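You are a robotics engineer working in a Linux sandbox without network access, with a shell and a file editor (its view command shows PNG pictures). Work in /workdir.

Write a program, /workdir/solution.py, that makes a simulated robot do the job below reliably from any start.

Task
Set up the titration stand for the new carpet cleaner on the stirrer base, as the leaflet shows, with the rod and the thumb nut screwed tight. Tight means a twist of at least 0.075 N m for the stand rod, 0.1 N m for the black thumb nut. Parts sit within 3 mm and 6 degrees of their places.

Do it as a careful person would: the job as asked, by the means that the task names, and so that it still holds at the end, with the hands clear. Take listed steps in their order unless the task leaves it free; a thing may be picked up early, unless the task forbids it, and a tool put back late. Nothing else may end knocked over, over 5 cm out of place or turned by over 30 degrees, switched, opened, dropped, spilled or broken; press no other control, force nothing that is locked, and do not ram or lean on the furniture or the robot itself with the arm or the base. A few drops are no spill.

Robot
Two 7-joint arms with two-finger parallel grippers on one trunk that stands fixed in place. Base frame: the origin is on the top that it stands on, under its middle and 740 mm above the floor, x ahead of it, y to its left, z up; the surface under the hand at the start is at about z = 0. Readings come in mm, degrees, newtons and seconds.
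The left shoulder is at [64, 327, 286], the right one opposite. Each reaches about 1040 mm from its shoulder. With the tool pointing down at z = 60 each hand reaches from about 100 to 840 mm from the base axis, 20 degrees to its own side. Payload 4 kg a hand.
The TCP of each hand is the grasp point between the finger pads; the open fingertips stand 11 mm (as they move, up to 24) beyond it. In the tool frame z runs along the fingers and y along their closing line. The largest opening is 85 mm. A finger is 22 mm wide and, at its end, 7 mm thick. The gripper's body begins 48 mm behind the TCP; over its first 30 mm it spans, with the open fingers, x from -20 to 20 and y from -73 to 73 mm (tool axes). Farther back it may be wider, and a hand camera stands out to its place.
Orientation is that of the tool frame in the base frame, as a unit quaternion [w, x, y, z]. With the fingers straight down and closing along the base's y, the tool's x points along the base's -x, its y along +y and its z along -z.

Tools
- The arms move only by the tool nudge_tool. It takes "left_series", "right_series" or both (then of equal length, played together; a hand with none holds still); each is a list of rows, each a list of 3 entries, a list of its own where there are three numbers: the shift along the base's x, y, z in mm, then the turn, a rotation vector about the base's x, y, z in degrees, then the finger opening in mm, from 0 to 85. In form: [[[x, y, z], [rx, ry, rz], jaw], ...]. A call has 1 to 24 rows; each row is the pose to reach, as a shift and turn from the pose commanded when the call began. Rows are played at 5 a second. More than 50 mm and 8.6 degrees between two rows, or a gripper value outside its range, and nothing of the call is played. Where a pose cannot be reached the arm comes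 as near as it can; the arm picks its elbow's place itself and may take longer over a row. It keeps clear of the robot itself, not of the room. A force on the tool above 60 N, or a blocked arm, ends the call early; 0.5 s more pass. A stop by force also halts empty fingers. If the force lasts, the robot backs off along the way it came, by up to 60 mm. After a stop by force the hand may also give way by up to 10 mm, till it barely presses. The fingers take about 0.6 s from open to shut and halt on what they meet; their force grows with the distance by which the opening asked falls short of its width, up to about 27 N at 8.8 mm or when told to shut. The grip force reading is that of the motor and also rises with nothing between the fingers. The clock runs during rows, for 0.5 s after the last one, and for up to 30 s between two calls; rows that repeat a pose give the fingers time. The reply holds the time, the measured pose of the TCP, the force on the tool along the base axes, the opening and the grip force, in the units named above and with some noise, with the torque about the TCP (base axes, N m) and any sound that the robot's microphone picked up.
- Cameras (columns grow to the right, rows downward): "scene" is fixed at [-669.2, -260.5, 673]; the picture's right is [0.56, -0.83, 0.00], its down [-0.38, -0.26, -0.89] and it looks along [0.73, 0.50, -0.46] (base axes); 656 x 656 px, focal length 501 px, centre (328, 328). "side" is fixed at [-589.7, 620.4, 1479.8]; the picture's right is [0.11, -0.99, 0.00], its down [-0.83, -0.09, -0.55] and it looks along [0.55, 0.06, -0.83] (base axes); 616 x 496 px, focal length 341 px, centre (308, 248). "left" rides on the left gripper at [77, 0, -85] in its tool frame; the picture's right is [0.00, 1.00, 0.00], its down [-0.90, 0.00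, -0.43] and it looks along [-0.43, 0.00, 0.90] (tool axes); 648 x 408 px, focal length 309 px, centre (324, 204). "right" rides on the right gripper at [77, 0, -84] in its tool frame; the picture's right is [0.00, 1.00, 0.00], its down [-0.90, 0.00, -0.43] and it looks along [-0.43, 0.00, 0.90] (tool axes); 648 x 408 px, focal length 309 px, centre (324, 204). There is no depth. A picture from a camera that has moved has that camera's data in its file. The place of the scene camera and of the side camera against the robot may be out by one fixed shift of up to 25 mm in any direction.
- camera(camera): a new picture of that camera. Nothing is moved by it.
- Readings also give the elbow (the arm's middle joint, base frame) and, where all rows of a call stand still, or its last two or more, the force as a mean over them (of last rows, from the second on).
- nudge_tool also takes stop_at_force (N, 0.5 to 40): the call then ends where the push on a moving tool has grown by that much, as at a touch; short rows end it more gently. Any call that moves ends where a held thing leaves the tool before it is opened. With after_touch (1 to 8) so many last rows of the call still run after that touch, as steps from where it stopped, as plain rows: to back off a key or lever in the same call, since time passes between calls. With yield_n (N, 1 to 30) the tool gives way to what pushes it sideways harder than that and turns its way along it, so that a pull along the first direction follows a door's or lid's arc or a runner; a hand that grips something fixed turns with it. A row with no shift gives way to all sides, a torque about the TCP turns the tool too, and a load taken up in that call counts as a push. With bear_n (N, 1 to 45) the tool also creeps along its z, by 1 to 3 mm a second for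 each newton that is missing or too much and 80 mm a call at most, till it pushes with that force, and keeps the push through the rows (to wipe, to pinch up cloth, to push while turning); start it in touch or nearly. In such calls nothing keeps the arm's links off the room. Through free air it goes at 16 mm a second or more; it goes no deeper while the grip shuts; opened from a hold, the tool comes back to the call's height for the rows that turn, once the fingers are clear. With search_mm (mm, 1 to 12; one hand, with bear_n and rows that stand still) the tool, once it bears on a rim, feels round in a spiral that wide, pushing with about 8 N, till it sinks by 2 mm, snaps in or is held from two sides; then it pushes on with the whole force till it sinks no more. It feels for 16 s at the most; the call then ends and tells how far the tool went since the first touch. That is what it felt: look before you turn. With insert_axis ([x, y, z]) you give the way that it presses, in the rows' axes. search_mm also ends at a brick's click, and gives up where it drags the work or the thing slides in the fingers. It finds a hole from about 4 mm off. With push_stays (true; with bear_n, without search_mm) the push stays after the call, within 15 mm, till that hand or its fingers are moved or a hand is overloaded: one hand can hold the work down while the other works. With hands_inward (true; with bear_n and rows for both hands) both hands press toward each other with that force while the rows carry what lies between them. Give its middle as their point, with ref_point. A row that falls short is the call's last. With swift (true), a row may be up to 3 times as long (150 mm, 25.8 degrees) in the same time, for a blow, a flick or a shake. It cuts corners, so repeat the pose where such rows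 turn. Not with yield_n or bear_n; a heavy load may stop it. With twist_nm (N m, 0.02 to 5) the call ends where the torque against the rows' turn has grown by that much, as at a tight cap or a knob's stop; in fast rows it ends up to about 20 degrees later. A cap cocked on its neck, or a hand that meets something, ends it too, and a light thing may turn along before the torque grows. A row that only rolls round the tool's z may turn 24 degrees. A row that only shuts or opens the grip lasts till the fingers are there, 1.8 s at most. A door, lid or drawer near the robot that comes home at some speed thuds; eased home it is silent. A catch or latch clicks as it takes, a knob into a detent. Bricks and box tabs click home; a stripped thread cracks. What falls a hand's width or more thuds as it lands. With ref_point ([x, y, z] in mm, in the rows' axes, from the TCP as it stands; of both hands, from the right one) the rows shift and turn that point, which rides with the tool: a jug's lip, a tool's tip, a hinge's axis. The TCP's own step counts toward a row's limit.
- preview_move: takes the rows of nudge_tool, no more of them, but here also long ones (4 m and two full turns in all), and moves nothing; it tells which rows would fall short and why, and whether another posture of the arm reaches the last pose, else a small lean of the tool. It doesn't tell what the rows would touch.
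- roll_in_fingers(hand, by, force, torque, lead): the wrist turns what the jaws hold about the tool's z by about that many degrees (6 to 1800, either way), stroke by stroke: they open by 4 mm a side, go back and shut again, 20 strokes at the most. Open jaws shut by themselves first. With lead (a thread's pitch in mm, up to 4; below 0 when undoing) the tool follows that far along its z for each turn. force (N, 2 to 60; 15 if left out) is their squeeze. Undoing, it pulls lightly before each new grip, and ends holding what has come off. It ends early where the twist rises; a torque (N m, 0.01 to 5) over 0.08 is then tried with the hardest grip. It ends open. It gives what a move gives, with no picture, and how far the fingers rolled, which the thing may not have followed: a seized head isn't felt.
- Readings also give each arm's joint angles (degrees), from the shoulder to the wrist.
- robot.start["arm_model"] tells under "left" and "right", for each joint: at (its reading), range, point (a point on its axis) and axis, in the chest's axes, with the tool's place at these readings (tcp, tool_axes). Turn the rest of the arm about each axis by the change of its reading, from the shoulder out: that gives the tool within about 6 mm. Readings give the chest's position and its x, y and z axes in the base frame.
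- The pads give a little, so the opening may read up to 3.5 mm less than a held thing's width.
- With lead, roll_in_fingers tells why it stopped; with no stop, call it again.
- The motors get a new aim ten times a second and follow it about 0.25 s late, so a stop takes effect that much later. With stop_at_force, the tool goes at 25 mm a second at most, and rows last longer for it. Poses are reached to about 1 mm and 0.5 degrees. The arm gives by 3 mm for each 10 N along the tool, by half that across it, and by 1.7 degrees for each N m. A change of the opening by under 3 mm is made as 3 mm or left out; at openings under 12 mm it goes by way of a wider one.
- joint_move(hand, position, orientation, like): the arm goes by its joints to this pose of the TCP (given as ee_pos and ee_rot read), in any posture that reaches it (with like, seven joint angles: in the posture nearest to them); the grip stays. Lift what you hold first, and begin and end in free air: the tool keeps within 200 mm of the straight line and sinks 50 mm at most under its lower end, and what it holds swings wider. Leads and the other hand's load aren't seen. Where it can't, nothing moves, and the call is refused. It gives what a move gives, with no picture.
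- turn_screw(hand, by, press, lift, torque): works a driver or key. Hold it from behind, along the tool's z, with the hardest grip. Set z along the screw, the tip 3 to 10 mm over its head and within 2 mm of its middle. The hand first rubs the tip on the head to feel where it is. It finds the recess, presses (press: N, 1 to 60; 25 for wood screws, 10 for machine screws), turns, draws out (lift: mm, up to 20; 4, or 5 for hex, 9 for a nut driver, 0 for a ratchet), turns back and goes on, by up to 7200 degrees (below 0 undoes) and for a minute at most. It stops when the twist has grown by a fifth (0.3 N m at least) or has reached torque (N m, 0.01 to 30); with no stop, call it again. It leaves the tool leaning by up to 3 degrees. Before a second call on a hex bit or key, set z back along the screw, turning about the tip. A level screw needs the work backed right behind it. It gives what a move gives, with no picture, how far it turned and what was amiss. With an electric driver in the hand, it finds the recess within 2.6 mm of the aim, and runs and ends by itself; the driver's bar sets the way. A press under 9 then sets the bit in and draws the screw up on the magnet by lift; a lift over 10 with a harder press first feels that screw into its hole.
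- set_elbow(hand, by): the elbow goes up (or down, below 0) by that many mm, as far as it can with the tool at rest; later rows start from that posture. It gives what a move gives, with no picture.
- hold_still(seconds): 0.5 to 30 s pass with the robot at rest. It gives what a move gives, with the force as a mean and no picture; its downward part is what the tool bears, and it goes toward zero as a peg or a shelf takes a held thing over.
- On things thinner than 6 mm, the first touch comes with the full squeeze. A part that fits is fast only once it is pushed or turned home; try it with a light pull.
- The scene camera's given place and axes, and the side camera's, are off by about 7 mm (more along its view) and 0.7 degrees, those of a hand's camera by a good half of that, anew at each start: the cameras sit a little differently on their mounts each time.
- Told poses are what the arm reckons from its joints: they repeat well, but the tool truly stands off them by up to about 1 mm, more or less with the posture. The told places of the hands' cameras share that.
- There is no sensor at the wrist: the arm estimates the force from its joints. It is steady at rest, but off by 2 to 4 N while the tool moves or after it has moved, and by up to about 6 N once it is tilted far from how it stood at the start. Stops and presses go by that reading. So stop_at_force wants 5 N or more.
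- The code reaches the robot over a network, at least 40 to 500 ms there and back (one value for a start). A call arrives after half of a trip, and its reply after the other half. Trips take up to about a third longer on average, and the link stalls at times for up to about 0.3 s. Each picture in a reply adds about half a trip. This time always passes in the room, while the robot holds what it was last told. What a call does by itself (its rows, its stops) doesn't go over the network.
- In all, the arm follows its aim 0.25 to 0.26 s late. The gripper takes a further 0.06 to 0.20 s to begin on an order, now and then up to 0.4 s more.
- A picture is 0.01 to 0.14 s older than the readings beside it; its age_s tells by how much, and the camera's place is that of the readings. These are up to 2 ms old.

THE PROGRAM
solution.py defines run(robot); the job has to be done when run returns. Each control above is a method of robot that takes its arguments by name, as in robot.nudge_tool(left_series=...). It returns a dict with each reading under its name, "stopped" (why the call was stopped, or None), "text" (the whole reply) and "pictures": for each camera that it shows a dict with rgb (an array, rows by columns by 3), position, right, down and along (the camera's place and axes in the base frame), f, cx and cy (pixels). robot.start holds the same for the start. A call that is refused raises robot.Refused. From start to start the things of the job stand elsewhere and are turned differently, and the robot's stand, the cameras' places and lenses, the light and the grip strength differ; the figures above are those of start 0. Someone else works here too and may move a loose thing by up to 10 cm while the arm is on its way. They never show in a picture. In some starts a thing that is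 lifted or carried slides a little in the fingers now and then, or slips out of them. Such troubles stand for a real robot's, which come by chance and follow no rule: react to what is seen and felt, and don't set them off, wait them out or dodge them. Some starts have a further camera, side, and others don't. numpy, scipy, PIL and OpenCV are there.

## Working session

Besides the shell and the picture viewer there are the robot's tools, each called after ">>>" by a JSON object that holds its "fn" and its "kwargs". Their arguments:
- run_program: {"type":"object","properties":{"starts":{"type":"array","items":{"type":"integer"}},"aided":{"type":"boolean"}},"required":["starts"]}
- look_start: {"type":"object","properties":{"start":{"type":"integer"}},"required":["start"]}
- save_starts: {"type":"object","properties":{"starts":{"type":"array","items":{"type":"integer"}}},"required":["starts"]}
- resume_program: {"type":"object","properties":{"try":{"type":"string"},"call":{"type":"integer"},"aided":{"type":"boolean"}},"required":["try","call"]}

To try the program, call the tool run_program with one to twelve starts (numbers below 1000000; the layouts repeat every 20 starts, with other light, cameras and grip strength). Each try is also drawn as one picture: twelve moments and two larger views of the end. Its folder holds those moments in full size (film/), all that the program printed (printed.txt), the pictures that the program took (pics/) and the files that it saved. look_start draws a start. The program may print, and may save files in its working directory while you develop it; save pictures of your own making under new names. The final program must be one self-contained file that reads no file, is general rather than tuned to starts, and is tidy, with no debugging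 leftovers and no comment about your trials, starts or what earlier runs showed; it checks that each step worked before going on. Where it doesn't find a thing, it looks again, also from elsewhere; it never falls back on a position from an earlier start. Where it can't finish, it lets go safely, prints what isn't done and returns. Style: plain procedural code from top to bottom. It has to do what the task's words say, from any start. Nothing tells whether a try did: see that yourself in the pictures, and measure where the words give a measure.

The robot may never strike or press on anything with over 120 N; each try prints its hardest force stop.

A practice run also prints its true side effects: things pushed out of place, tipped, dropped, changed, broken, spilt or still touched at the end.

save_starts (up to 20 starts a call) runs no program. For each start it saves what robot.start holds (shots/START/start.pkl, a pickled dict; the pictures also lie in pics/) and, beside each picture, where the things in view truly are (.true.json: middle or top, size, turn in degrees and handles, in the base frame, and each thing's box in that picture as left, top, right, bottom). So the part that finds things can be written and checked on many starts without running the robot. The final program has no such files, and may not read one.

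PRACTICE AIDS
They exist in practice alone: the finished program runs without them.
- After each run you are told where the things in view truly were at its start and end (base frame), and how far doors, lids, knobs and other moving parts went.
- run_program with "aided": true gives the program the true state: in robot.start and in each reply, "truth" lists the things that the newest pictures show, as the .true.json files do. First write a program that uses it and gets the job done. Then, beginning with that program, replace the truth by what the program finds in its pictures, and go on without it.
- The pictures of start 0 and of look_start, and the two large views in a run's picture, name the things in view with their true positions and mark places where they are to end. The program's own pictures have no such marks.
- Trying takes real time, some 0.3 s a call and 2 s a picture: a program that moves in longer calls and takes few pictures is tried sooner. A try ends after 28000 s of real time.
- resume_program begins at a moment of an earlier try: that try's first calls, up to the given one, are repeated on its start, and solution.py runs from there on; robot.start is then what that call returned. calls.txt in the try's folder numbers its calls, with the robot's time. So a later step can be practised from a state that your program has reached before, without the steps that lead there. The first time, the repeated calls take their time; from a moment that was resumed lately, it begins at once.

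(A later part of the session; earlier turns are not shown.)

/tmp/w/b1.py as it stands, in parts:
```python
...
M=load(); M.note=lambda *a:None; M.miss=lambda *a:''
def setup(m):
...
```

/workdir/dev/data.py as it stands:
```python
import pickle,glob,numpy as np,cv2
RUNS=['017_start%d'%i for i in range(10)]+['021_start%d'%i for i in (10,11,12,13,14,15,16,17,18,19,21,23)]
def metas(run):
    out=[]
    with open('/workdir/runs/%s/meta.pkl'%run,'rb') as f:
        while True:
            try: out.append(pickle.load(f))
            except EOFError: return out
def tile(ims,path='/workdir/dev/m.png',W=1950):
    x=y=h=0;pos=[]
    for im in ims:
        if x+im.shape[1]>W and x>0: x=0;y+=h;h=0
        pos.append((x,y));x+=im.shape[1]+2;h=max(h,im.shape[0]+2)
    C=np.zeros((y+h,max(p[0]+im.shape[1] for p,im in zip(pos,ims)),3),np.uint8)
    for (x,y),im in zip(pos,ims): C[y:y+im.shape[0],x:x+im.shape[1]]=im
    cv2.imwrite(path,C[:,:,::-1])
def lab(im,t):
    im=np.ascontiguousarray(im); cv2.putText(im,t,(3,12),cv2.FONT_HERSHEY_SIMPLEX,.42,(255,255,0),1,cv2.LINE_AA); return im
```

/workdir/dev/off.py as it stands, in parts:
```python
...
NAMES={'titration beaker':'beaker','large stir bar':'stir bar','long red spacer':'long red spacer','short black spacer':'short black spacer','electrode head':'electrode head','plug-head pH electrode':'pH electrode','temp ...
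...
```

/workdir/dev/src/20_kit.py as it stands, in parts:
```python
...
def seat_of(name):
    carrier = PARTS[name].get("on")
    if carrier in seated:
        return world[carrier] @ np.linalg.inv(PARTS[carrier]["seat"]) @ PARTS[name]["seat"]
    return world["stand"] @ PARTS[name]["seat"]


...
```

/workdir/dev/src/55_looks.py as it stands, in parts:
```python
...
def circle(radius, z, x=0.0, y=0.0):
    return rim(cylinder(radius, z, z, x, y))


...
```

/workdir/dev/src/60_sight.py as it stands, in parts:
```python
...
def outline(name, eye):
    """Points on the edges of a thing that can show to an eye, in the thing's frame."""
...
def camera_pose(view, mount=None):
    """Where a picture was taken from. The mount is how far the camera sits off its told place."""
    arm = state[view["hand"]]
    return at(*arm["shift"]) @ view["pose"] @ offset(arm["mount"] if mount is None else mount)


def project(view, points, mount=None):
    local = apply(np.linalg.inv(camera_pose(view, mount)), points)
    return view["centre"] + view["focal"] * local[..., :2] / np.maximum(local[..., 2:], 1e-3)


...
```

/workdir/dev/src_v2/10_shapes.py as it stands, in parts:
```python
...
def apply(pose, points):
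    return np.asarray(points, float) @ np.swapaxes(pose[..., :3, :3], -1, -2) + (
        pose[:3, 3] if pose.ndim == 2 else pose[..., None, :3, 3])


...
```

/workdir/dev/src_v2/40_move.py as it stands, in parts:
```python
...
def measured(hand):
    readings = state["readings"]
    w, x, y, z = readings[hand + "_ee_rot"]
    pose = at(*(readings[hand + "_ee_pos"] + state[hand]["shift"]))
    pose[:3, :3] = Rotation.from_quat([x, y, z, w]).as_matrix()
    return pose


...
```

```bash
cd /workdir; ls runs/027_start8; echo; sed -n '/plan stir bar/,$p' runs/027_start8/log.txt | cut -c1-200 | head -40; echo ======; sed -n '/plan electrode head/,$p' runs/027_start19/log.txt | cut -c1-150 | head -40; echo =====; grep -B6 -A22 "TROUBLE burette arm" runs/027_start0/log.txt | cut -c1-260
```

```text
calls.txt
film
film.png
log.txt
meta.pkl
pics
printed.txt
solution.py

 568.1 plan stir bar right tilt -18.0 cost 11.0 (0, 4) 26 [15.  0.]
 580.0     recognise stir bar 0.80 err [0.3 0.3 0. ] yaw -180 tilt 0
 582.3     recognise stir bar 0.00 err [42.3 63.3  0. ] yaw -180 tilt 0
 582.3 TROUBLE stir bar the stir bar is not where it was
 625.2     find stir bar  0.88 0.93 err [0.6 0.5 0. ] yaw -180 tilt 0
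 681.5     find stir bar  0.93 0.94 err [ 0.2 -0.2  0. ] yaw -180 tilt 0
 681.5 TROUBLE stir bar no grip on the stir bar was found
 681.5 TROUBLE stir bar no grip on the stir bar was found
 681.5 TROUBLE stir bar no grip on the stir bar was found
 681.5 TROUBLE stir bar no grip on the stir bar was found
 681.5 TROUBLE stir bar no grip on the stir bar was found
 681.5 TROUBLE stir bar no grip on the stir bar was found
 681.5 TROUBLE stir bar no grip on the stir bar was found
 681.5 TROUBLE stir bar no grip on the stir bar was found
 681.5 TROUBLE stir bar no grip on the stir bar was found
 681.5 STOPPED the stir bar could not be set up
 688.8 END cpu 40
======
 614.6 plan electrode head left tilt -12.0 cost 2.5 (26, 10) 76 [0. 0.]
 622.5     recognise electrode head 0.91 err [0.6 0.1 0. ] yaw -0 tilt 0
 624.2     recognise electrode head 0.96 err [ 0.7 -0.1  0. ] yaw -0 tilt 0
 629.0     hold electrode head 0.87 op 58.0 [-0.  1. -0.] err [ 0.5 -0.1 -0. ] yaw -0 tilt 0
 631.4     hold electrode head 0.82 op 58.0 [-0.   0.4 -0.4] err [ 1.  -0.3 -0.1] yaw -0 tilt 0
 640.7     hold electrode head 0.40 op 58.0 [-0.  -1.  -1.3] err [-0.7  0.4 -1.9] yaw -0 tilt 0
 640.7     stand 0.85 [-0.2  0.3] -0.02
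 650.1     down 74.4 [0. 0.] [ 0.4 -0.1] [1.0, -1.4, 0.5] stopped in row 7 (left hand): the force on the tool changed by as much as was asked; the com
 651.0     hold electrode head 0.48 op 58.0 [-0.  -0.2  0.2] err [-1.   0.8 -1.8] yaw -0 tilt 0
 653.9     down 74.9 [0. 0.] [-0.1 -0.5] [1.0, -1.1, -0.1] stopped in row 4 (left hand): the force on the tool changed by as much as was asked; the co
 657.5     down 74.7 [0.6 0. ] [ 0.6 -0.1] [0.4, -0.9, 1.1] stopped in row 5 (left hand): the force on the tool changed by as much as was asked; the c
 661.0     down 74.6 [0.3 0.5] [0.4 0.1] [0.4, -1.2, 0.8] stopped in row 5 (left hand): the force on the tool changed by as much as was asked; the com
 664.6     down 74.7 [-0.3  0.5] [ 0.  -0.1] [1.3, -0.9, 0.3] stopped in row 5 (left hand): the force on the tool changed by as much as was asked; the
 668.3     down 74.7 [-0.6  0. ] [-0.1 -0.3] [1.8, -0.3, 1.0] stopped in row 5 (left hand): the force on the tool changed by as much as was asked; the
 671.9     down 74.7 [-0.3 -0.5] [0.2 0. ] [2.1, -1.0, 0.0] stopped in row 5 (left hand): the force on the tool changed by as much as was asked; the c
 675.5     down 74.5 [ 0.3 -0.5] [ 0.1 -0.2] [1.6, -1.5, -0.7] stopped in row 5 (left hand): the force on the tool changed by as much as was asked; th
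 679.1     down 74.8 [1.  0.6] [ 0.3 -0.2] [2.1, -1.3, 0.4] stopped in row 5 (left hand): the force on the tool changed by as much as was asked; the c
 682.8     down 74.6 [0.  1.2] [ 0.  -0.5] [1.5, -1.3, 0.1] stopped in row 5 (left hand): the force on the tool changed by as much as was asked; the c
 686.3     down 74.9 [-1.   0.6] [ 0.9 -0. ] [1.0, -1.7, 0.4] stopped in row 5 (left hand): the force on the tool changed by as much as was asked; the
 689.7     down 74.7 [-1.  -0.6] [ 0.5 -0.3] [2.1, -2.0, -0.1] stopped in row 4 (left hand): the force on the tool changed by as much as was asked; th
 693.4     down 74.6 [-0.  -1.2] [ 0.5 -0.2] [1.9, -1.4, -0.4] stopped in row 5 (left hand): the force on the tool changed by as much as was asked; th
 696.9     down 74.8 [ 1.  -0.6] [0.3 0.1] [0.3, -0.9, 0.4] stopped in row 5 (left hand): the force on the tool changed by as much as was asked; the c
 700.5     down 74.8 [1.9 0. ] [ 0.4 -0.2] [1.3, -1.2, 0.6] stopped in row 5 (left hand): the force on the tool changed by as much as was asked; the c
 704.1     down 74.8 [1.  1.6] [0.5 0. ] [1.5, -1.8, 1.0] stopped in row 5 (left hand): the force on the tool changed by as much as was asked; the com
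 707.7     down 74.6 [-0.9  1.6] [ 0.8 -0.5] [2.6, -2.3, 0.8] stopped in row 5 (left hand): the force on the tool changed by as much as was asked; the
 711.3     down 74.8 [-1.9  0. ] [ 0.1 -0.2] [1.7, -1.4, 0.3] stopped in row 5 (left hand): the force on the tool changed by as much as was asked; the
 715.0     down 74.7 [-1.  -1.6] [ 0.4 -0.4] [1.1, -1.3, -0.2] stopped in row 5 (left hand): the force on the tool changed by as much as was asked; th
 718.5     down 74.8 [ 1.  -1.6] [ 0.2 -0.3] [1.1, -1.2, 0.9] stopped in row 5 (left hand): the force on the tool changed by as much as was asked; the
 719.5 TROUBLE electrode head the electrode head does not go down
=====
left_grasp_force: 19.9
left_joint angles: [35.0, 32.6, 0.3, 105.1, -0.4, 42.2, -36.3]
left_elbow: [249.0, 203.9, 640.0]
right_ee_pos: [309.5, -228.5, 400.0]
right_ee_rot: [0.0, 0.981, 0.194, 0.0]
right_ft_force: [1.1, 0.9, 1.
 802.5 TROUBLE burette arm the left hand did not get where it was sent
 830.4     find burette arm  0.84 0.85 err [-0.9  1.7  0. ] yaw 180 tilt 0
 854.2     find burette arm  0.68 0.95 err [-1.1  1.3  0. ] yaw -180 tilt 0
 854.2 plan burette arm right tilt 0.0 cost 2.1 (0, 6) 48 [0. 0.]
 865.6     recognise burette arm 0.87 err [-0.8  1.8  0. ] yaw -180 tilt 0
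 867.1     recognise burette arm 0.95 err [-0.4  1.6  0. ] yaw -180 tilt 0
 871.7     hold burette arm 0.86 op 30.0 [-0.  -0.3  0. ] err [-0.4  0.9  0. ] yaw -180 tilt 0
 873.9     hold burette arm 0.92 op 30.0 [ 0.  -0.1  0. ] err [-0.2  1.1  0. ] yaw -180 tilt 0
 882.5     hold burette arm 0.72 op 30.0 [-0.  -0.4 -0.9] err [ 0.6 -0.1 -0.6] yaw -180 tilt 0
 882.5     stand 0.86 [-0.6 -0.4] 0.16
 882.5     recognise electrode head 0.84 err [-0.   1.4  0. ] yaw 0 tilt 0
 896.6     down 5.6 [0. 0.] [-0.1 -0.1] [0.9, 0.7, 3.5] stopped in row 9 (right hand): the force on the tool changed by as much as was asked; the commanded pose now lies on the row's line, as far along as the tool got
 897.5     hold burette arm 0.72 op 30.0 [-0.  -0.1  0.1] err [ 0.   0.4 -0.1] yaw -180 tilt 0
 900.4     down 5.9 [0. 0.] [-0.3 -0. ] [-0.3, 0.0, 2.4] stopped in row 5 (right hand): the force on the tool changed by as much as was asked; the commanded pose now lies on the row's line, as far along as the tool got
 904.0     down 5.2 [0.6 0. ] [0.1 0.1] [0.6, -0.5, 0.7] stopped in row 6 (right hand): the force on the tool changed by as much as was asked; the commanded pose now lies on the row's line, as far along as the tool got
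 907.4     down 5.9 [0.3 0.5] [-0.5  0.4] [0.2, -0.5, 2.6] stopped in row 5 (right hand): the force on the tool changed by as much as was asked; the commanded pose now lies on the row's line, as far along as the tool got
 910.6     down 5.8 [-0.3  0.5] [ 0.5 -0.2] [0.6, 0.2, 2.3] stopped in row 4 (right hand): the force on the tool changed by as much as was asked; the commanded pose now lies on the row's line, as far along as the tool got
 914.3     down 5.7 [-0.6  0. ] [-0.4 -0.1] [0.2, -0.2, 0.5] stopped in row 6 (right hand): the force on the tool changed by as much as was asked; the commanded pose now lies on the row's line, as far along as the tool got
 918.4     down -0.1 [-0.3 -0.5] [0.3 0.2] [1.0, -0.5, 1.1] stopped in row 7 (right hand): the force on the tool changed by as much as was asked; the commanded pose now lies on the row's line, as far along as the tool got
 921.1 SEAT burette arm err [  0.1   0.4 -10. ] yaw -180 tilt 0
 921.1     recognise burette arm 0.89 err [-0.8  0.3  0. ] yaw 180 tilt 0
 921.1 plan thumb nut left tilt -6.0 cost 9.8 (0, 25) 47.5 [0. 0.]
 938.9     recognise thumb nut 0.74 err [0.4 2.4 0. ] yaw -110 tilt 0
```

```bash
cd /workdir; cat > /tmp/w/h2.py <<'E'
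import sys; sys.path.insert(0,'/tmp/w')
from b1 import *
import pv
run,name=sys.argv[1],sys.argv[2]; t0,t1=float(sys.argv[3]),float(sys.argv[4]); ims=[]
for m in metas(run):
    if t0<=m['t']<=t1:
        v=setup(m); v['m']=m
        t=[x for x in m['truth'] if NAMES.get(x['name'])==name]
        print(m['t'],m['tag'],t and {k:t[0][k] for k in ('centre','yaw','tilt','foot_top_z')},M.measured(m['hand'])[:3,3],m['opening'])
        im=m['pic']['rgb'].copy()
        pose=M.measured(m['hand'])@m['load'][1] if m['load'] else m['world'].get(name)
        if pose is not None:
            eye=M.apply(np.linalg.inv(pose),M.camera_pose(v)[:3,3]); P=M.apply(pose,M.outline(name,eye)[:,:3])
            for p in M.project(v,P): cv2.circle(im,(int(round(np.clip(p[0],-99,999)*8)),int(round(np.clip(p[1],-99,999)*8))),5,(255,0,255),-1,cv2.LINE_AA,3)
        ims.append(lab(im,'%.0f %s'%(m['t'],m['tag'])))
tile(ims[:9],W=1960)
E
python3 /tmp/w/h2.py 027_start19 "electrode head" 628 660
```

```text
629.0 check_hold:electrode head {'centre': [647.0, 337.0, 10.0], 'yaw': 3.0, 'tilt': 0, 'foot_top_z': [0.0, 20.0]} [645.75 360.15  23.38] 58.0
631.4 check_hold:electrode head {'centre': [646.0, 337.0, 114.0], 'yaw': 3.0, 'tilt': 0, 'foot_top_z': [104.0, 124.0]} [644.75 359.95 127.68] 58.0
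640.7 check_hold:electrode head {'centre': [383.0, 192.0, 257.0], 'yaw': -135.0, 'tilt': 0, 'foot_top_z': [247.0, 267.0]} [398.85 176.15 270.28] 58.0
651.0 check_hold:electrode head {'centre': [383.0, 191.0, 216.0], 'yaw': -135.0, 'tilt': 0, 'foot_top_z': [206.0, 226.0]} [398.25 175.25 229.18] 58.0
```

View /workdir/dev/m.png

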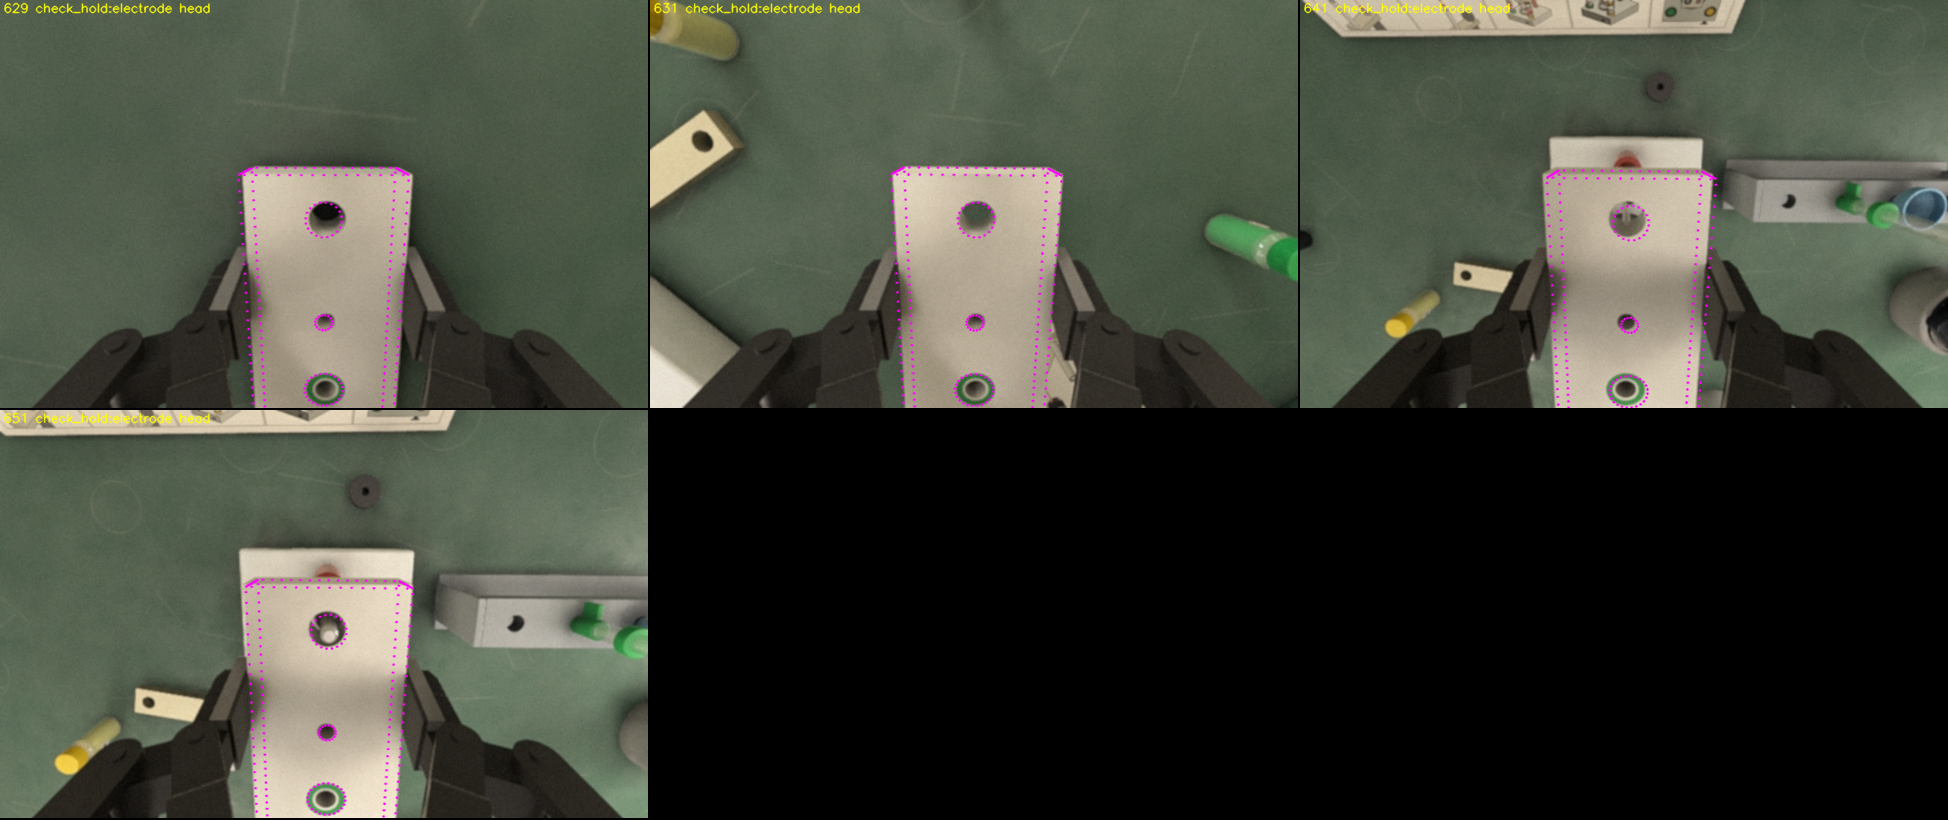

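```bash
cd /workdir; grep -l search_mm runs/*/solution.py | head; cat > /tmp/w/pk.py <<'E'
import sys,glob,re
for f in sorted(sum([glob.glob('/workdir/runs/%s*/log.txt'%r) for r in sys.argv[1:]],[])):
    cur=None;o=[];d=[]
    for l in open(f):
        m=re.match(r'\s*[\d.]+ plan (.*?) (left|right) ',l)
        if m:
            if cur and len(d)>1: o.append('%s %s'%(cur,','.join(d if len(d)<8 else d[:2]+['..%d..'%len(d)]+d[-2:])))
            cur=m.group(1); d=[]
        m=re.match(r'\s*[\d.]+ +down (\S+)',l)
        if m: d.append('%.0f'%float(m.group(1)))
    if cur and len(d)>1: o.append('%s %s'%(cur,','.join(d if len(d)<8 else d[:2]+['..%d..'%len(d)]+d[-2:])))
    print(f.split('/')[3],' | '.join(o))
E
python3 /tmp/w/pk.py 018 019 020 022 027; grep -n "" runs/027_start19/calls.txt | sed -n '205,230p'
```

```text
runs/011_start2/solution.py
runs/012_start2/solution.py
runs/013_start2/solution.py
runs/014_start2/solution.py
runs/016_start0/solution.py
runs/016_start1/solution.py
runs/016_start2/solution.py
runs/016_start3/solution.py
runs/017_start0/solution.py
runs/017_start1/solution.py
022_start1 electrode head 76,0
022_start11 
022_start5 
027_start0 burette arm 6,6,5,6,6,6,-0
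027_start19 electrode head 74,75,..20..,75,75
027_start3 
027_start8 
205:205 622.8 s camera
206:206 624.2 s nudge_tool
207:207 624.4 s camera
208:208 625.5 s nudge_tool
209:209 627.3 s nudge_tool
210:210 629.0 s nudge_tool
211:211 629.3 s camera
212:212 631.4 s nudge_tool
213:213 631.6 s camera
214:214 639.2 s joint_move
215:215 640.7 s joint_move
216:216 641.0 s camera
217:217 642.2 s nudge_tool
218:218 643.1 s nudge_tool
219:219 647.9 s nudge_tool
220:220 650.1 s nudge_tool
221:221 651.0 s nudge_tool
222:222 651.2 s camera
223:223 652.4 s nudge_tool
224:224 653.9 s nudge_tool
225:225 654.8 s nudge_tool
226:226 655.8 s nudge_tool
227:227 657.5 s nudge_tool
228:228 658.4 s nudge_tool
229:229 659.3 s nudge_tool
230:230 661.0 s nudge_tool
```

```bash
cd /workdir; grep -n -B12 -A14 search_mm runs/014_start2/solution.py | cut -c1-170 | head -70; grep -h -i -E "search|felt|feel" runs/01[1-4]_start2/printed.txt | cut -c1-330 | head -20; grep -n -B3 -A3 search_mm runs/017_start0/solution.py | cut -c1-170 | head -30
```

```text
35-    for t in r.get('truth',[]):
36-        if any(t['name'].endswith(n) for n in names): print('   TRUE',t['name'],t.get('centre'),t.get('yaw'),t.get('tilt'),t.get('foot_top_z'))
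37-def call(h,name,**kw):
38-    r=S['r']=getattr(S['robot'],name)(hand=h,**kw); S[h]=pose(h)
39-    print(name,kw,'t',r['time_s'],'at',pose(h)[0],'F',r[h+'_ft_force'],'T',r[h+'_ft_torque'],'op',r[h+'_opening'],r['stopped'],extra(r),r[h+'_joint angles'][6]); retur
40-def pp(h,name,p,az,jaw,q,az2,above,top=330,close=0,via=None,rel=True,lift=None):
41-    p=np.array(p,float); q=np.array(q,float)
42-    go(h,[*p[:2],top],ori(az),jaw); go(h,p+[0,0,50]); go(h,p,step=15); go(h,p,jaw=close,hold=2,tag='grip '+name); pic(h,name)
43-    go(h,p+[0,0,lift or 40],step=15); go(h,[*p[:2],top]); go(h,[*q[:2],top],ori(az2)); go(h,q+[0,0,above],hold=1); tr(h,name)
44-    r=go(h,q+[0,0,-4],step=max(5,above/20),stop_at_force=8,tag='down'); 
45-    if pose(h)[0][2]>q[2]+2.5:
46-        tr(h,name); p0=pose(h)[0]
47:        r=S['r']=S['robot'].nudge_tool(**{h+'_series':[[[0,0,0],[0,0,0],close]]*3},bear_n=8,search_mm=3); S[h]=pose(h); print('search',pose(h)[0]-p0,r['stopped'],extra
48-        r=go(h,[*pose(h)[0][:2],q[2]-4],step=max(5,above/20),stop_at_force=8,tag='down2')
49-    if rel:
50-        p=pose(h)[0]; go(h,p,jaw=jaw,hold=1); go(h,[*p[:2],top]); tr(h,name)
51-def run(robot):
52-    init(robot); t=time.time()
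53-    h='right'
54-    R=ori(340,-20); z=R.apply([0,0,1]); P=np.array([220,-258.5,11])-18*z
55-    go(h,[250,-270,300],R,48); go(h,P+[0,0,40]); pic(h); go(h,P,step=15); go(h,P,jaw=0,hold=2,tag='grip'); pic(h)
56-    go(h,P+[0,0,290]); R=ori(300,-20); z=R.apply([0,0,1]); P=np.array([384.8,-95.3,11+228])-18*z
57-    go(h,P+[0,0,90],R); go(h,P+[0,0,8],hold=1); tr(h,'nut')
58-    go(h,P+[0,0,-20],step=4,stop_at_force=8,tag='down'); tr(h,'nut'); p=pose(h)[0]
59-    go(h,p,jaw=44,hold=1); go(h,p+[0,0,40]); tr(h,'nut')
60-    go(h,[384.8,-95.3,p[2]+40],ori(330)); go(h,[384.8,-95.3,p[2]+1],step=15,tag='re')
61-    print(time.time()-t)
search [  0.2  -0.1 -80.5] None {}
701-    rows = [[[0, 0, 0], [0, 0, 0], state[hand]["jaw"]]] * 3
702-    before = measured(hand)
703-    state["readings"] = state["robot"].nudge_tool(
704:        **{hand + "_series": rows}, bear_n=8, search_mm=4, insert_axis=[0, 0, -1])
705-    state[hand]["aim"] = measured(hand)
706-    note('SEARCH', np.round(measured(hand)[:3, 3] - before[:3, 3], 1))
707-
```

```bash
cd /workdir; grep -h -B2 -A3 SEARCH runs/01[67]_start*/log.txt runs/016*/printed.txt 2>/dev/null | cut -c1-200 | head -70; sed -n 695,740p runs/017_start0/solution.py
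```

```text
 275.8 down electrode head short 79.1 [-1.1, -0.1, -0.8] [ 0.5 -0.4]
 275.8   load stuck electrode head op 58.0 F [-1.1, -0.1, -0.8] [-0.43  0.85 -3.  ] dyaw -0 [([227.0, 69.0, 215.0], -132.0, 3, [202.0, 229.0])]
 282.0 SEARCH [ -1.5   0.9 -10.9]
 283.2 down electrode head short 66.8 [0.1, 0.1, -0.6] [-0.6  0.2]
 283.2   load stuck electrode head op 58.0 F [0.1, 0.1, -0.6] [ -1.65   1.43 -18.02] dyaw -0 [([227.0, 68.0, 204.0], -132.0, 17, [175.0, 233.0])]
 300.7 SEARCH [ 3.9 -1.  -4.1]
 301.9 down electrode head short 62.8 [-4.3, 0.2, 2.9] [ 3.4 -0.5]
 301.9   load stuck electrode head op 58.0 F [-4.3, 0.2, 2.9] [ -2.53   2.3  -22.03] dyaw 0 [([230.0, 68.0, 201.0], -134.0, 21, [167.0, 235.0])]
 319.2 SEARCH [-0.1 -0.3 -1.3]
 322.6 TROUBLE electrode head the left hand did not get where it was sent
 322.6 plan temperature probe left tilt -12.0 cost 2.7 [15. 41.] (np.float64(0.0), np.float64(0.0)) 101.0 65.0
 334.6   load gripped temperature probe op 13.7 F [-1.2, -1.1, 2.6] [0. 0. 0.] dyaw 0 [([7.0, -212.0, 78.0], -135.0, 0, [14.0, 142.0])]
--
 348.8 down temperature probe short 47.4 [0.2, -0.8, 1.7] [-0.2 -0.3]
 348.8   load stuck temperature probe op 13.7 F [0.2, -0.8, 1.7] [ 0.17 -0.93 -0.29] dyaw 0 [([181.0, 88.0, 177.0], -12.0, 0, [113.0, 241.0])]
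 354.0 SEARCH [ -1.    0.3 -22.6]
 355.3 down temperature probe short 23.9 [-1.0, 0.0, 3.3] [-1.   0.1]
 355.3   load stuck temperature probe op 13.7 F [-1.0, 0.0, 3.3] [-1.15 -1.92  0.14] dyaw 0 [([181.0, 89.0, 154.0], -11.0, 1, [90.0, 218.0])]
 362.7 SEARCH [-0.7  2.8 -7.1]
 364.0 down temperature probe short 15.7 [-2.1, -0.2, 3.6] [-1.7  2.2]
 364.0   load stuck temperature probe op 13.7 F [-2.1, -0.2, 3.6] [-1.89 -2.17 -0.72] dyaw 0 [([181.0, 91.0, 146.0], -12.0, 2, [81.0, 210.0])]
 369.7 SEARCH [-1.8 -0.2 -4.8]
 372.4 SEAT temperature probe [  75.59 -145.22  -67.  ] yaw -150 [([23.0, 130.0, 7.0], 78.0, 90, [-1.0, 14.0])]
 372.4 plan pH electrode left tilt 0.0 cost 2.6 [16. 15.] (np.float64(0.0), np.float64(0.0)) 101.0 67.0
 383.3   shifted stir bar [14.  2.  0.] [([197.0, 99.0, 49.0], 109.0, 135, [43.0, 55.0])]
--
 400.4 down pH electrode short 16.0 [-1.3, 2.1, 3.2] [ 0.3 -0.1]
 400.4   load stuck pH electrode op 17.6 F [-1.3, 2.1, 3.2] [ 0.38  1.01 -0.2 ] dyaw -0 [([202.0, 111.0, 145.0], -132.0, 0, [78.0, 212.0])]
 406.8 SEARCH [  0.3   1.9 -33.3]
 408.0 down pH electrode short -4.0 [0.7, -1.2, -1.7] [0.7 1.7]
 410.6 SEAT pH electrode [-195.3   -32.46  -66.  ] yaw 85 [([308.0, 278.0, 8.0], -47.0, 88, [-4.0, 21.0])]
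 410.6 plan short black spacer right tilt 0.0 cost 4.2 [47.  6.] (np.float64(0.0), np.float64(0.0)) 100.0 106.0
--
 441.3 down short black spacer short 81.0 [0.0, 0.7, 4.2] [0.1 0.9]
 441.3   load stuck short black spacer op 22.3 F [0.0, 0.7, 4.2] [ 1.56 -1.33 -0.3 ] dyaw 6 [([267.0, 34.0, 252.0], 84.0, 3, [227.0, 278.0])]
 455.5 SEARCH [ -4.6   2.1 -21.6]
 456.7 down short black spacer short 59.4 [0.4, -1.1, 1.8] [-4.5  3.2]
 456.7   load stuck short black spacer op 22.3 F [0.4, -1.1, 1.8] [ 0.95 -0.28  0.3 ] dyaw 6 [([262.0, 37.0, 231.0], 84.0, 1, [206.0, 256.0])]
 464.9 SEARCH [  2.   -3.2 -38.4]
 466.1 down short black spacer short 20.9 [1.7, 0.8, 2.1] [-2.3  0.3]
 466.1   load stuck short black spacer op 22.3 F [1.7, 0.8, 2.1] [ 0.29 -0.27 -0.21] dyaw 6 [([264.0, 34.0, 192.0], 84.0, 1, [167.0, 217.0])]
 483.6 SEARCH [ 1.2 -0.7 -0.7]
 487.0 TROUBLE short black spacer the right hand did not get where it was sent
 487.0 plan burette left tilt 0.0 cost 0.9 [43. 43.] (np.float64(0.0), np.float64(0.0)) 63.0 63.0
 509.7   load gripped burette op 12.0 F [0.7, 0.9, 0.9] [ 0.  0. -0.] dyaw 0 [([116.0, -109.0, 140.0], -135.0, 0, [58.0, 222.0])]
--
 519.5 down burette short 23.3 [0.6, 1.0, 1.1] [ 0.  -0.1]
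 519.5   load stuck burette op 12.0 F [0.6, 1.0, 1.1] [-0.56  1.49 -0.1 ] dyaw 0 [([214.0, 81.0, 215.0], -132.0, 2, [133.0, 298.0])]
 537.0 SEARCH [-5.2 -2.9 -3.9]
 538.1 down burette short 19.4 [-0.5, 0.1, 2.6] [-5.6 -2.7]
 538.1   load stuck burette op 12.0 F [-0.5, 0.1, 2.6] [-0.89  2.89  0.8 ] dyaw 1 [([209.0, 80.0, 212.0], -131.0, 3, [130.0, 295.0])]
 548.3 SEARCH [ -1.4  -1.6 -79. ]
 551.4 down burette short -3.2 [-1.4, -0.5, -0.8] [-7.3 -3.8]
 553.9 SEAT burette [ 52.02  59.35 -69.  ] yaw -59 [([220.0, 0.0, 54.0], 169.0, 90, [41.0, 67.0])]
 553.9 plan burette arm left tilt 0.0 cost 1.9 [43. 12.] (np.float64(0.0), np.float64(0.0)) 109.0 96.0
--
 577.8 down burette arm short 18.7 [1.2, 1.5, 0.2] [-0.2 -0.8]
 577.8   load stuck burette arm op 30.0 F [1.2, 1.5, 0.2] [ 0.25  0.2  -4.8 ] dyaw -0 [([238.0, 58.0, 220.0], -132.0, 6, [209.0, 231.0])]
 595.4 SEARCH [ 2.8 -0.3 -0.4]
 597.1 down burette arm short 5.1 [0.3, 0.3, 0.3] [ 2.7 -2.1]
 597.1   load stuck burette arm op 30.0 F [0.3, 0.3, 0.3] [ -0.68   1.56 -24.2 ] dyaw -0 [([240.0, 58.0, 209.0], -133.0, 33, [176.0, 242.0])]
 614.6 SEARCH [ 4.2  1.6 -1.7]
 615.7 down burette arm short 3.4 [0.4, 0.9, 2.2] [ 6.4 -0.2]
 615.7   load stuck burette arm op 30.0 F [0.4, 0.9, 2.2] [ -1.19   1.3  -26.5 ] dyaw -1 [([243.0, 60.0, 208.0], -136.0, 37, [172.0, 243.0])]
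 621.8 SEARCH [-0.7  0.  -0.1]
 624.6 SEAT burette arm [ -4.1    2.61 -24.  ] yaw -5 [([243.0, 60.0, 208.0], -137.0, 38, [171.0, 244.0])]
 624.6 TROUBLE thumb nut no grip on the thumb nut was found
 624.6 plan funnel left tilt 0.0 cost 1.9 [12. 55.] (np.float64(0.0), np.float64(0.0)) 49.0 49.0
--
 255.1 down long red spacer short 187.5 [-1.1, 0.2, 2.0] [0.6 0.3]
    slide(hand, raised(grasp, plan["lift"]), step=20)
    check_load(hand, 'lifted')
    return plan


def feel_for_hole(hand):
    rows = [[[0, 0, 0], [0, 0, 0], state[hand]["jaw"]]] * 3
    before = measured(hand)
    state["readings"] = state["robot"].nudge_tool(
        **{hand + "_series": rows}, bear_n=8, search_mm=4, insert_axis=[0, 0, -1])
    state[hand]["aim"] = measured(hand)
    note('SEARCH', np.round(measured(hand)[:3, 3] - before[:3, 3], 1))


def put(name, plan, goal, slack=2.5):
    hand = plan["hand"]
    tool = goal @ turn(2, plan["turn"]) @ plan["grip"]
    travel(hand, raised(tool, plan["hover"]), plan["swivels"][1])
    check_load(hand, 'over')
    note('err', np.round(np.r_[step_between(raised(tool, plan["hover"]), measured(hand))], 2))
    if name == "stir bar":
        slide(hand, tool, step=10, force=8)
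    else:
        for attempt in range(4):
            aim = state[hand]["aim"]
            slide(hand, raised(aim, tool[2, 3] - 4 - aim[2, 3]), step=5, force=8)
            short = measured(hand)[2, 3] - tool[2, 3]
            note('down', name, 'short %.1f' % short, state["readings"][hand + "_ft_force"], np.round(measured(hand)[:2, 3] - tool[:2, 3], 1))
            if short < slack:
                break
            if attempt:
                check_load(hand, 'stuck')
                feel_for_hole(hand)
    set_jaw(hand, PARTS[name]["width"] + (4 if name == "stir bar" else 10))
    state[hand]["load"] = None
    slide(hand, raised(state[hand]["aim"], tool[2, 3] + plan["hover"] - state[hand]["aim"][2, 3]), step=25)
    world[name] = seat_of(name) @ turn(2, plan["turn"])
    check_seat(name, hand)
    return measured(hand)[2, 3], short if name != "stir bar" else 0


def screw(name, torque, rise):
    part = PARTS[name]
    solids = obstacles(without=[name])
    sweep = np.arange(0.0, 166, 15)
    grips = np.array([[world[name] @ grip_on(name, yaw - roll, 0.0) for roll in sweep] for yaw in YAWS])
```

```bash
cd /workdir; cat > /tmp/w/h3.py <<'E'
import sys; sys.path.insert(0,'/tmp/w')
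from b1 import *
import pv
ims=[]
for run in ['027_start19','027_start0','027_start3','022_start1']:
  ms=metas(run); print(run,{h:(np.round(c[0],2),np.round(c[1],2)) for h,c in ms[-1]['cal'].items()})
  k=0
  for m in ms:
    if m['tag'] in('confirm_seat:stand rod','confirm_seat:long red spacer','put:long red spacer','confirm_seat:electrode head','put:electrode head') or (m['tag']=='check_hold:electrode head' and m['caller']=='lower'):
        v=setup(m); seat=M.seat_of('stand rod'); k+=1
        if k<3 and run[:3]=='027': continue
        c=M.project(v,M.apply(seat,[0,0,170])); x,y=int(c[0]),int(c[1]); s=6
        im=cv2.resize(m['pic']['rgb'][y-30:y+30,x-30:x+30],None,fx=s,fy=s,interpolation=cv2.INTER_CUBIC)
        for P in (M.circle(3,182)[::4],M.circle(6,157)[::4]):
            for p in (M.project(v,M.apply(seat,P))-[x-30,y-30]+.5)*s-.5: cv2.circle(im,(int(p[0]),int(p[1])),1,(255,0,255),-1)
        ims.append(lab(im,'%s %.0f %s %s'%(run[4:],m['t'],m['hand'],m['tag'][-14:])))
tile(ims,W=1850)
E
python3 /tmp/w/h3.py; grep -E "calibrate|stand [01]" runs/027_start19/log.txt | cut -c1-150
```

```text
027_start19 {'left': (array([-1.03, -1.63, -2.93, -0.14,  0.03, -0.27]), array([-0.35,  0.45,  0.18])), 'right': (array([ 3.08, -1.66, -3.52, -0.18, -0.02, -0.03]), array([ 0.35, -0.45,  0.27]))}
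027_start0 {'left': (array([-4.08,  5.17, -9.08,  0.13,  0.05,  0.3 ]), array([-0.63, -0.44,  0.28])), 'right': (array([-1.66, -0.49, -1.68, -0.25,  0.04,  0.2 ]), array([ 0.63,  0.44, -0.03]))}
027_start3 {'left': (array([-0.61,  1.26,  5.22, -0.28,  0.03, -0.4 ]), array([ 0.86, -0.32,  0.27])), 'right': (array([ 0.12, -0.59, -6.27, -0.01, -0.43,  0.42]), array([-0.86,  0.32,  0.69]))}
022_start1 {'left': (array([ 1.95,  0.39, -7.97,  0.03,  0.26, -0.16]), array([-0.68, -1.09,  0.  ])), 'right': (array([-1.06,  0.52,  5.94, -0.22, -0.44,  0.03]), array([ 0.68,  1.09, -0.39]))}
  65.3 calibrate left 9 0.83 err [ 0.8 -0.8 -0. ] yaw -0 tilt 0 [-1.4 -1.7 -2.6 -0.2  0.  -0.3]
  65.3 calibrate right 3 0.89 err [ 1.4  0.  -0. ] yaw -0 tilt 0 [ 2.8 -1.6 -3.9 -0.1  0.1  0. ]
 139.2 calibrate left 15 0.85 err [ 1.3 -0.6 -0.1] yaw -0 tilt 0 [-1.  -1.6 -2.9 -0.1  0.  -0.3]
 139.2 calibrate right 8 0.91 err [-0.1 -0.6 -0.2] yaw -0 tilt 0 [ 3.1 -1.7 -3.5 -0.2 -0.  -0. ]
 195.6     stand 0.81 [-0.3 -0.1] 0.10
 447.5     stand 0.79 [0.2 0.7] -0.01
 502.5     stand 0.83 [-0.2 -0.7] -0.06
 602.2     stand 0.84 [0.1 0. ] 0.02
 614.6     stand 0.75 [0.3 0.1] 0.02
 640.7     stand 0.85 [-0.2  0.3] -0.02
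```

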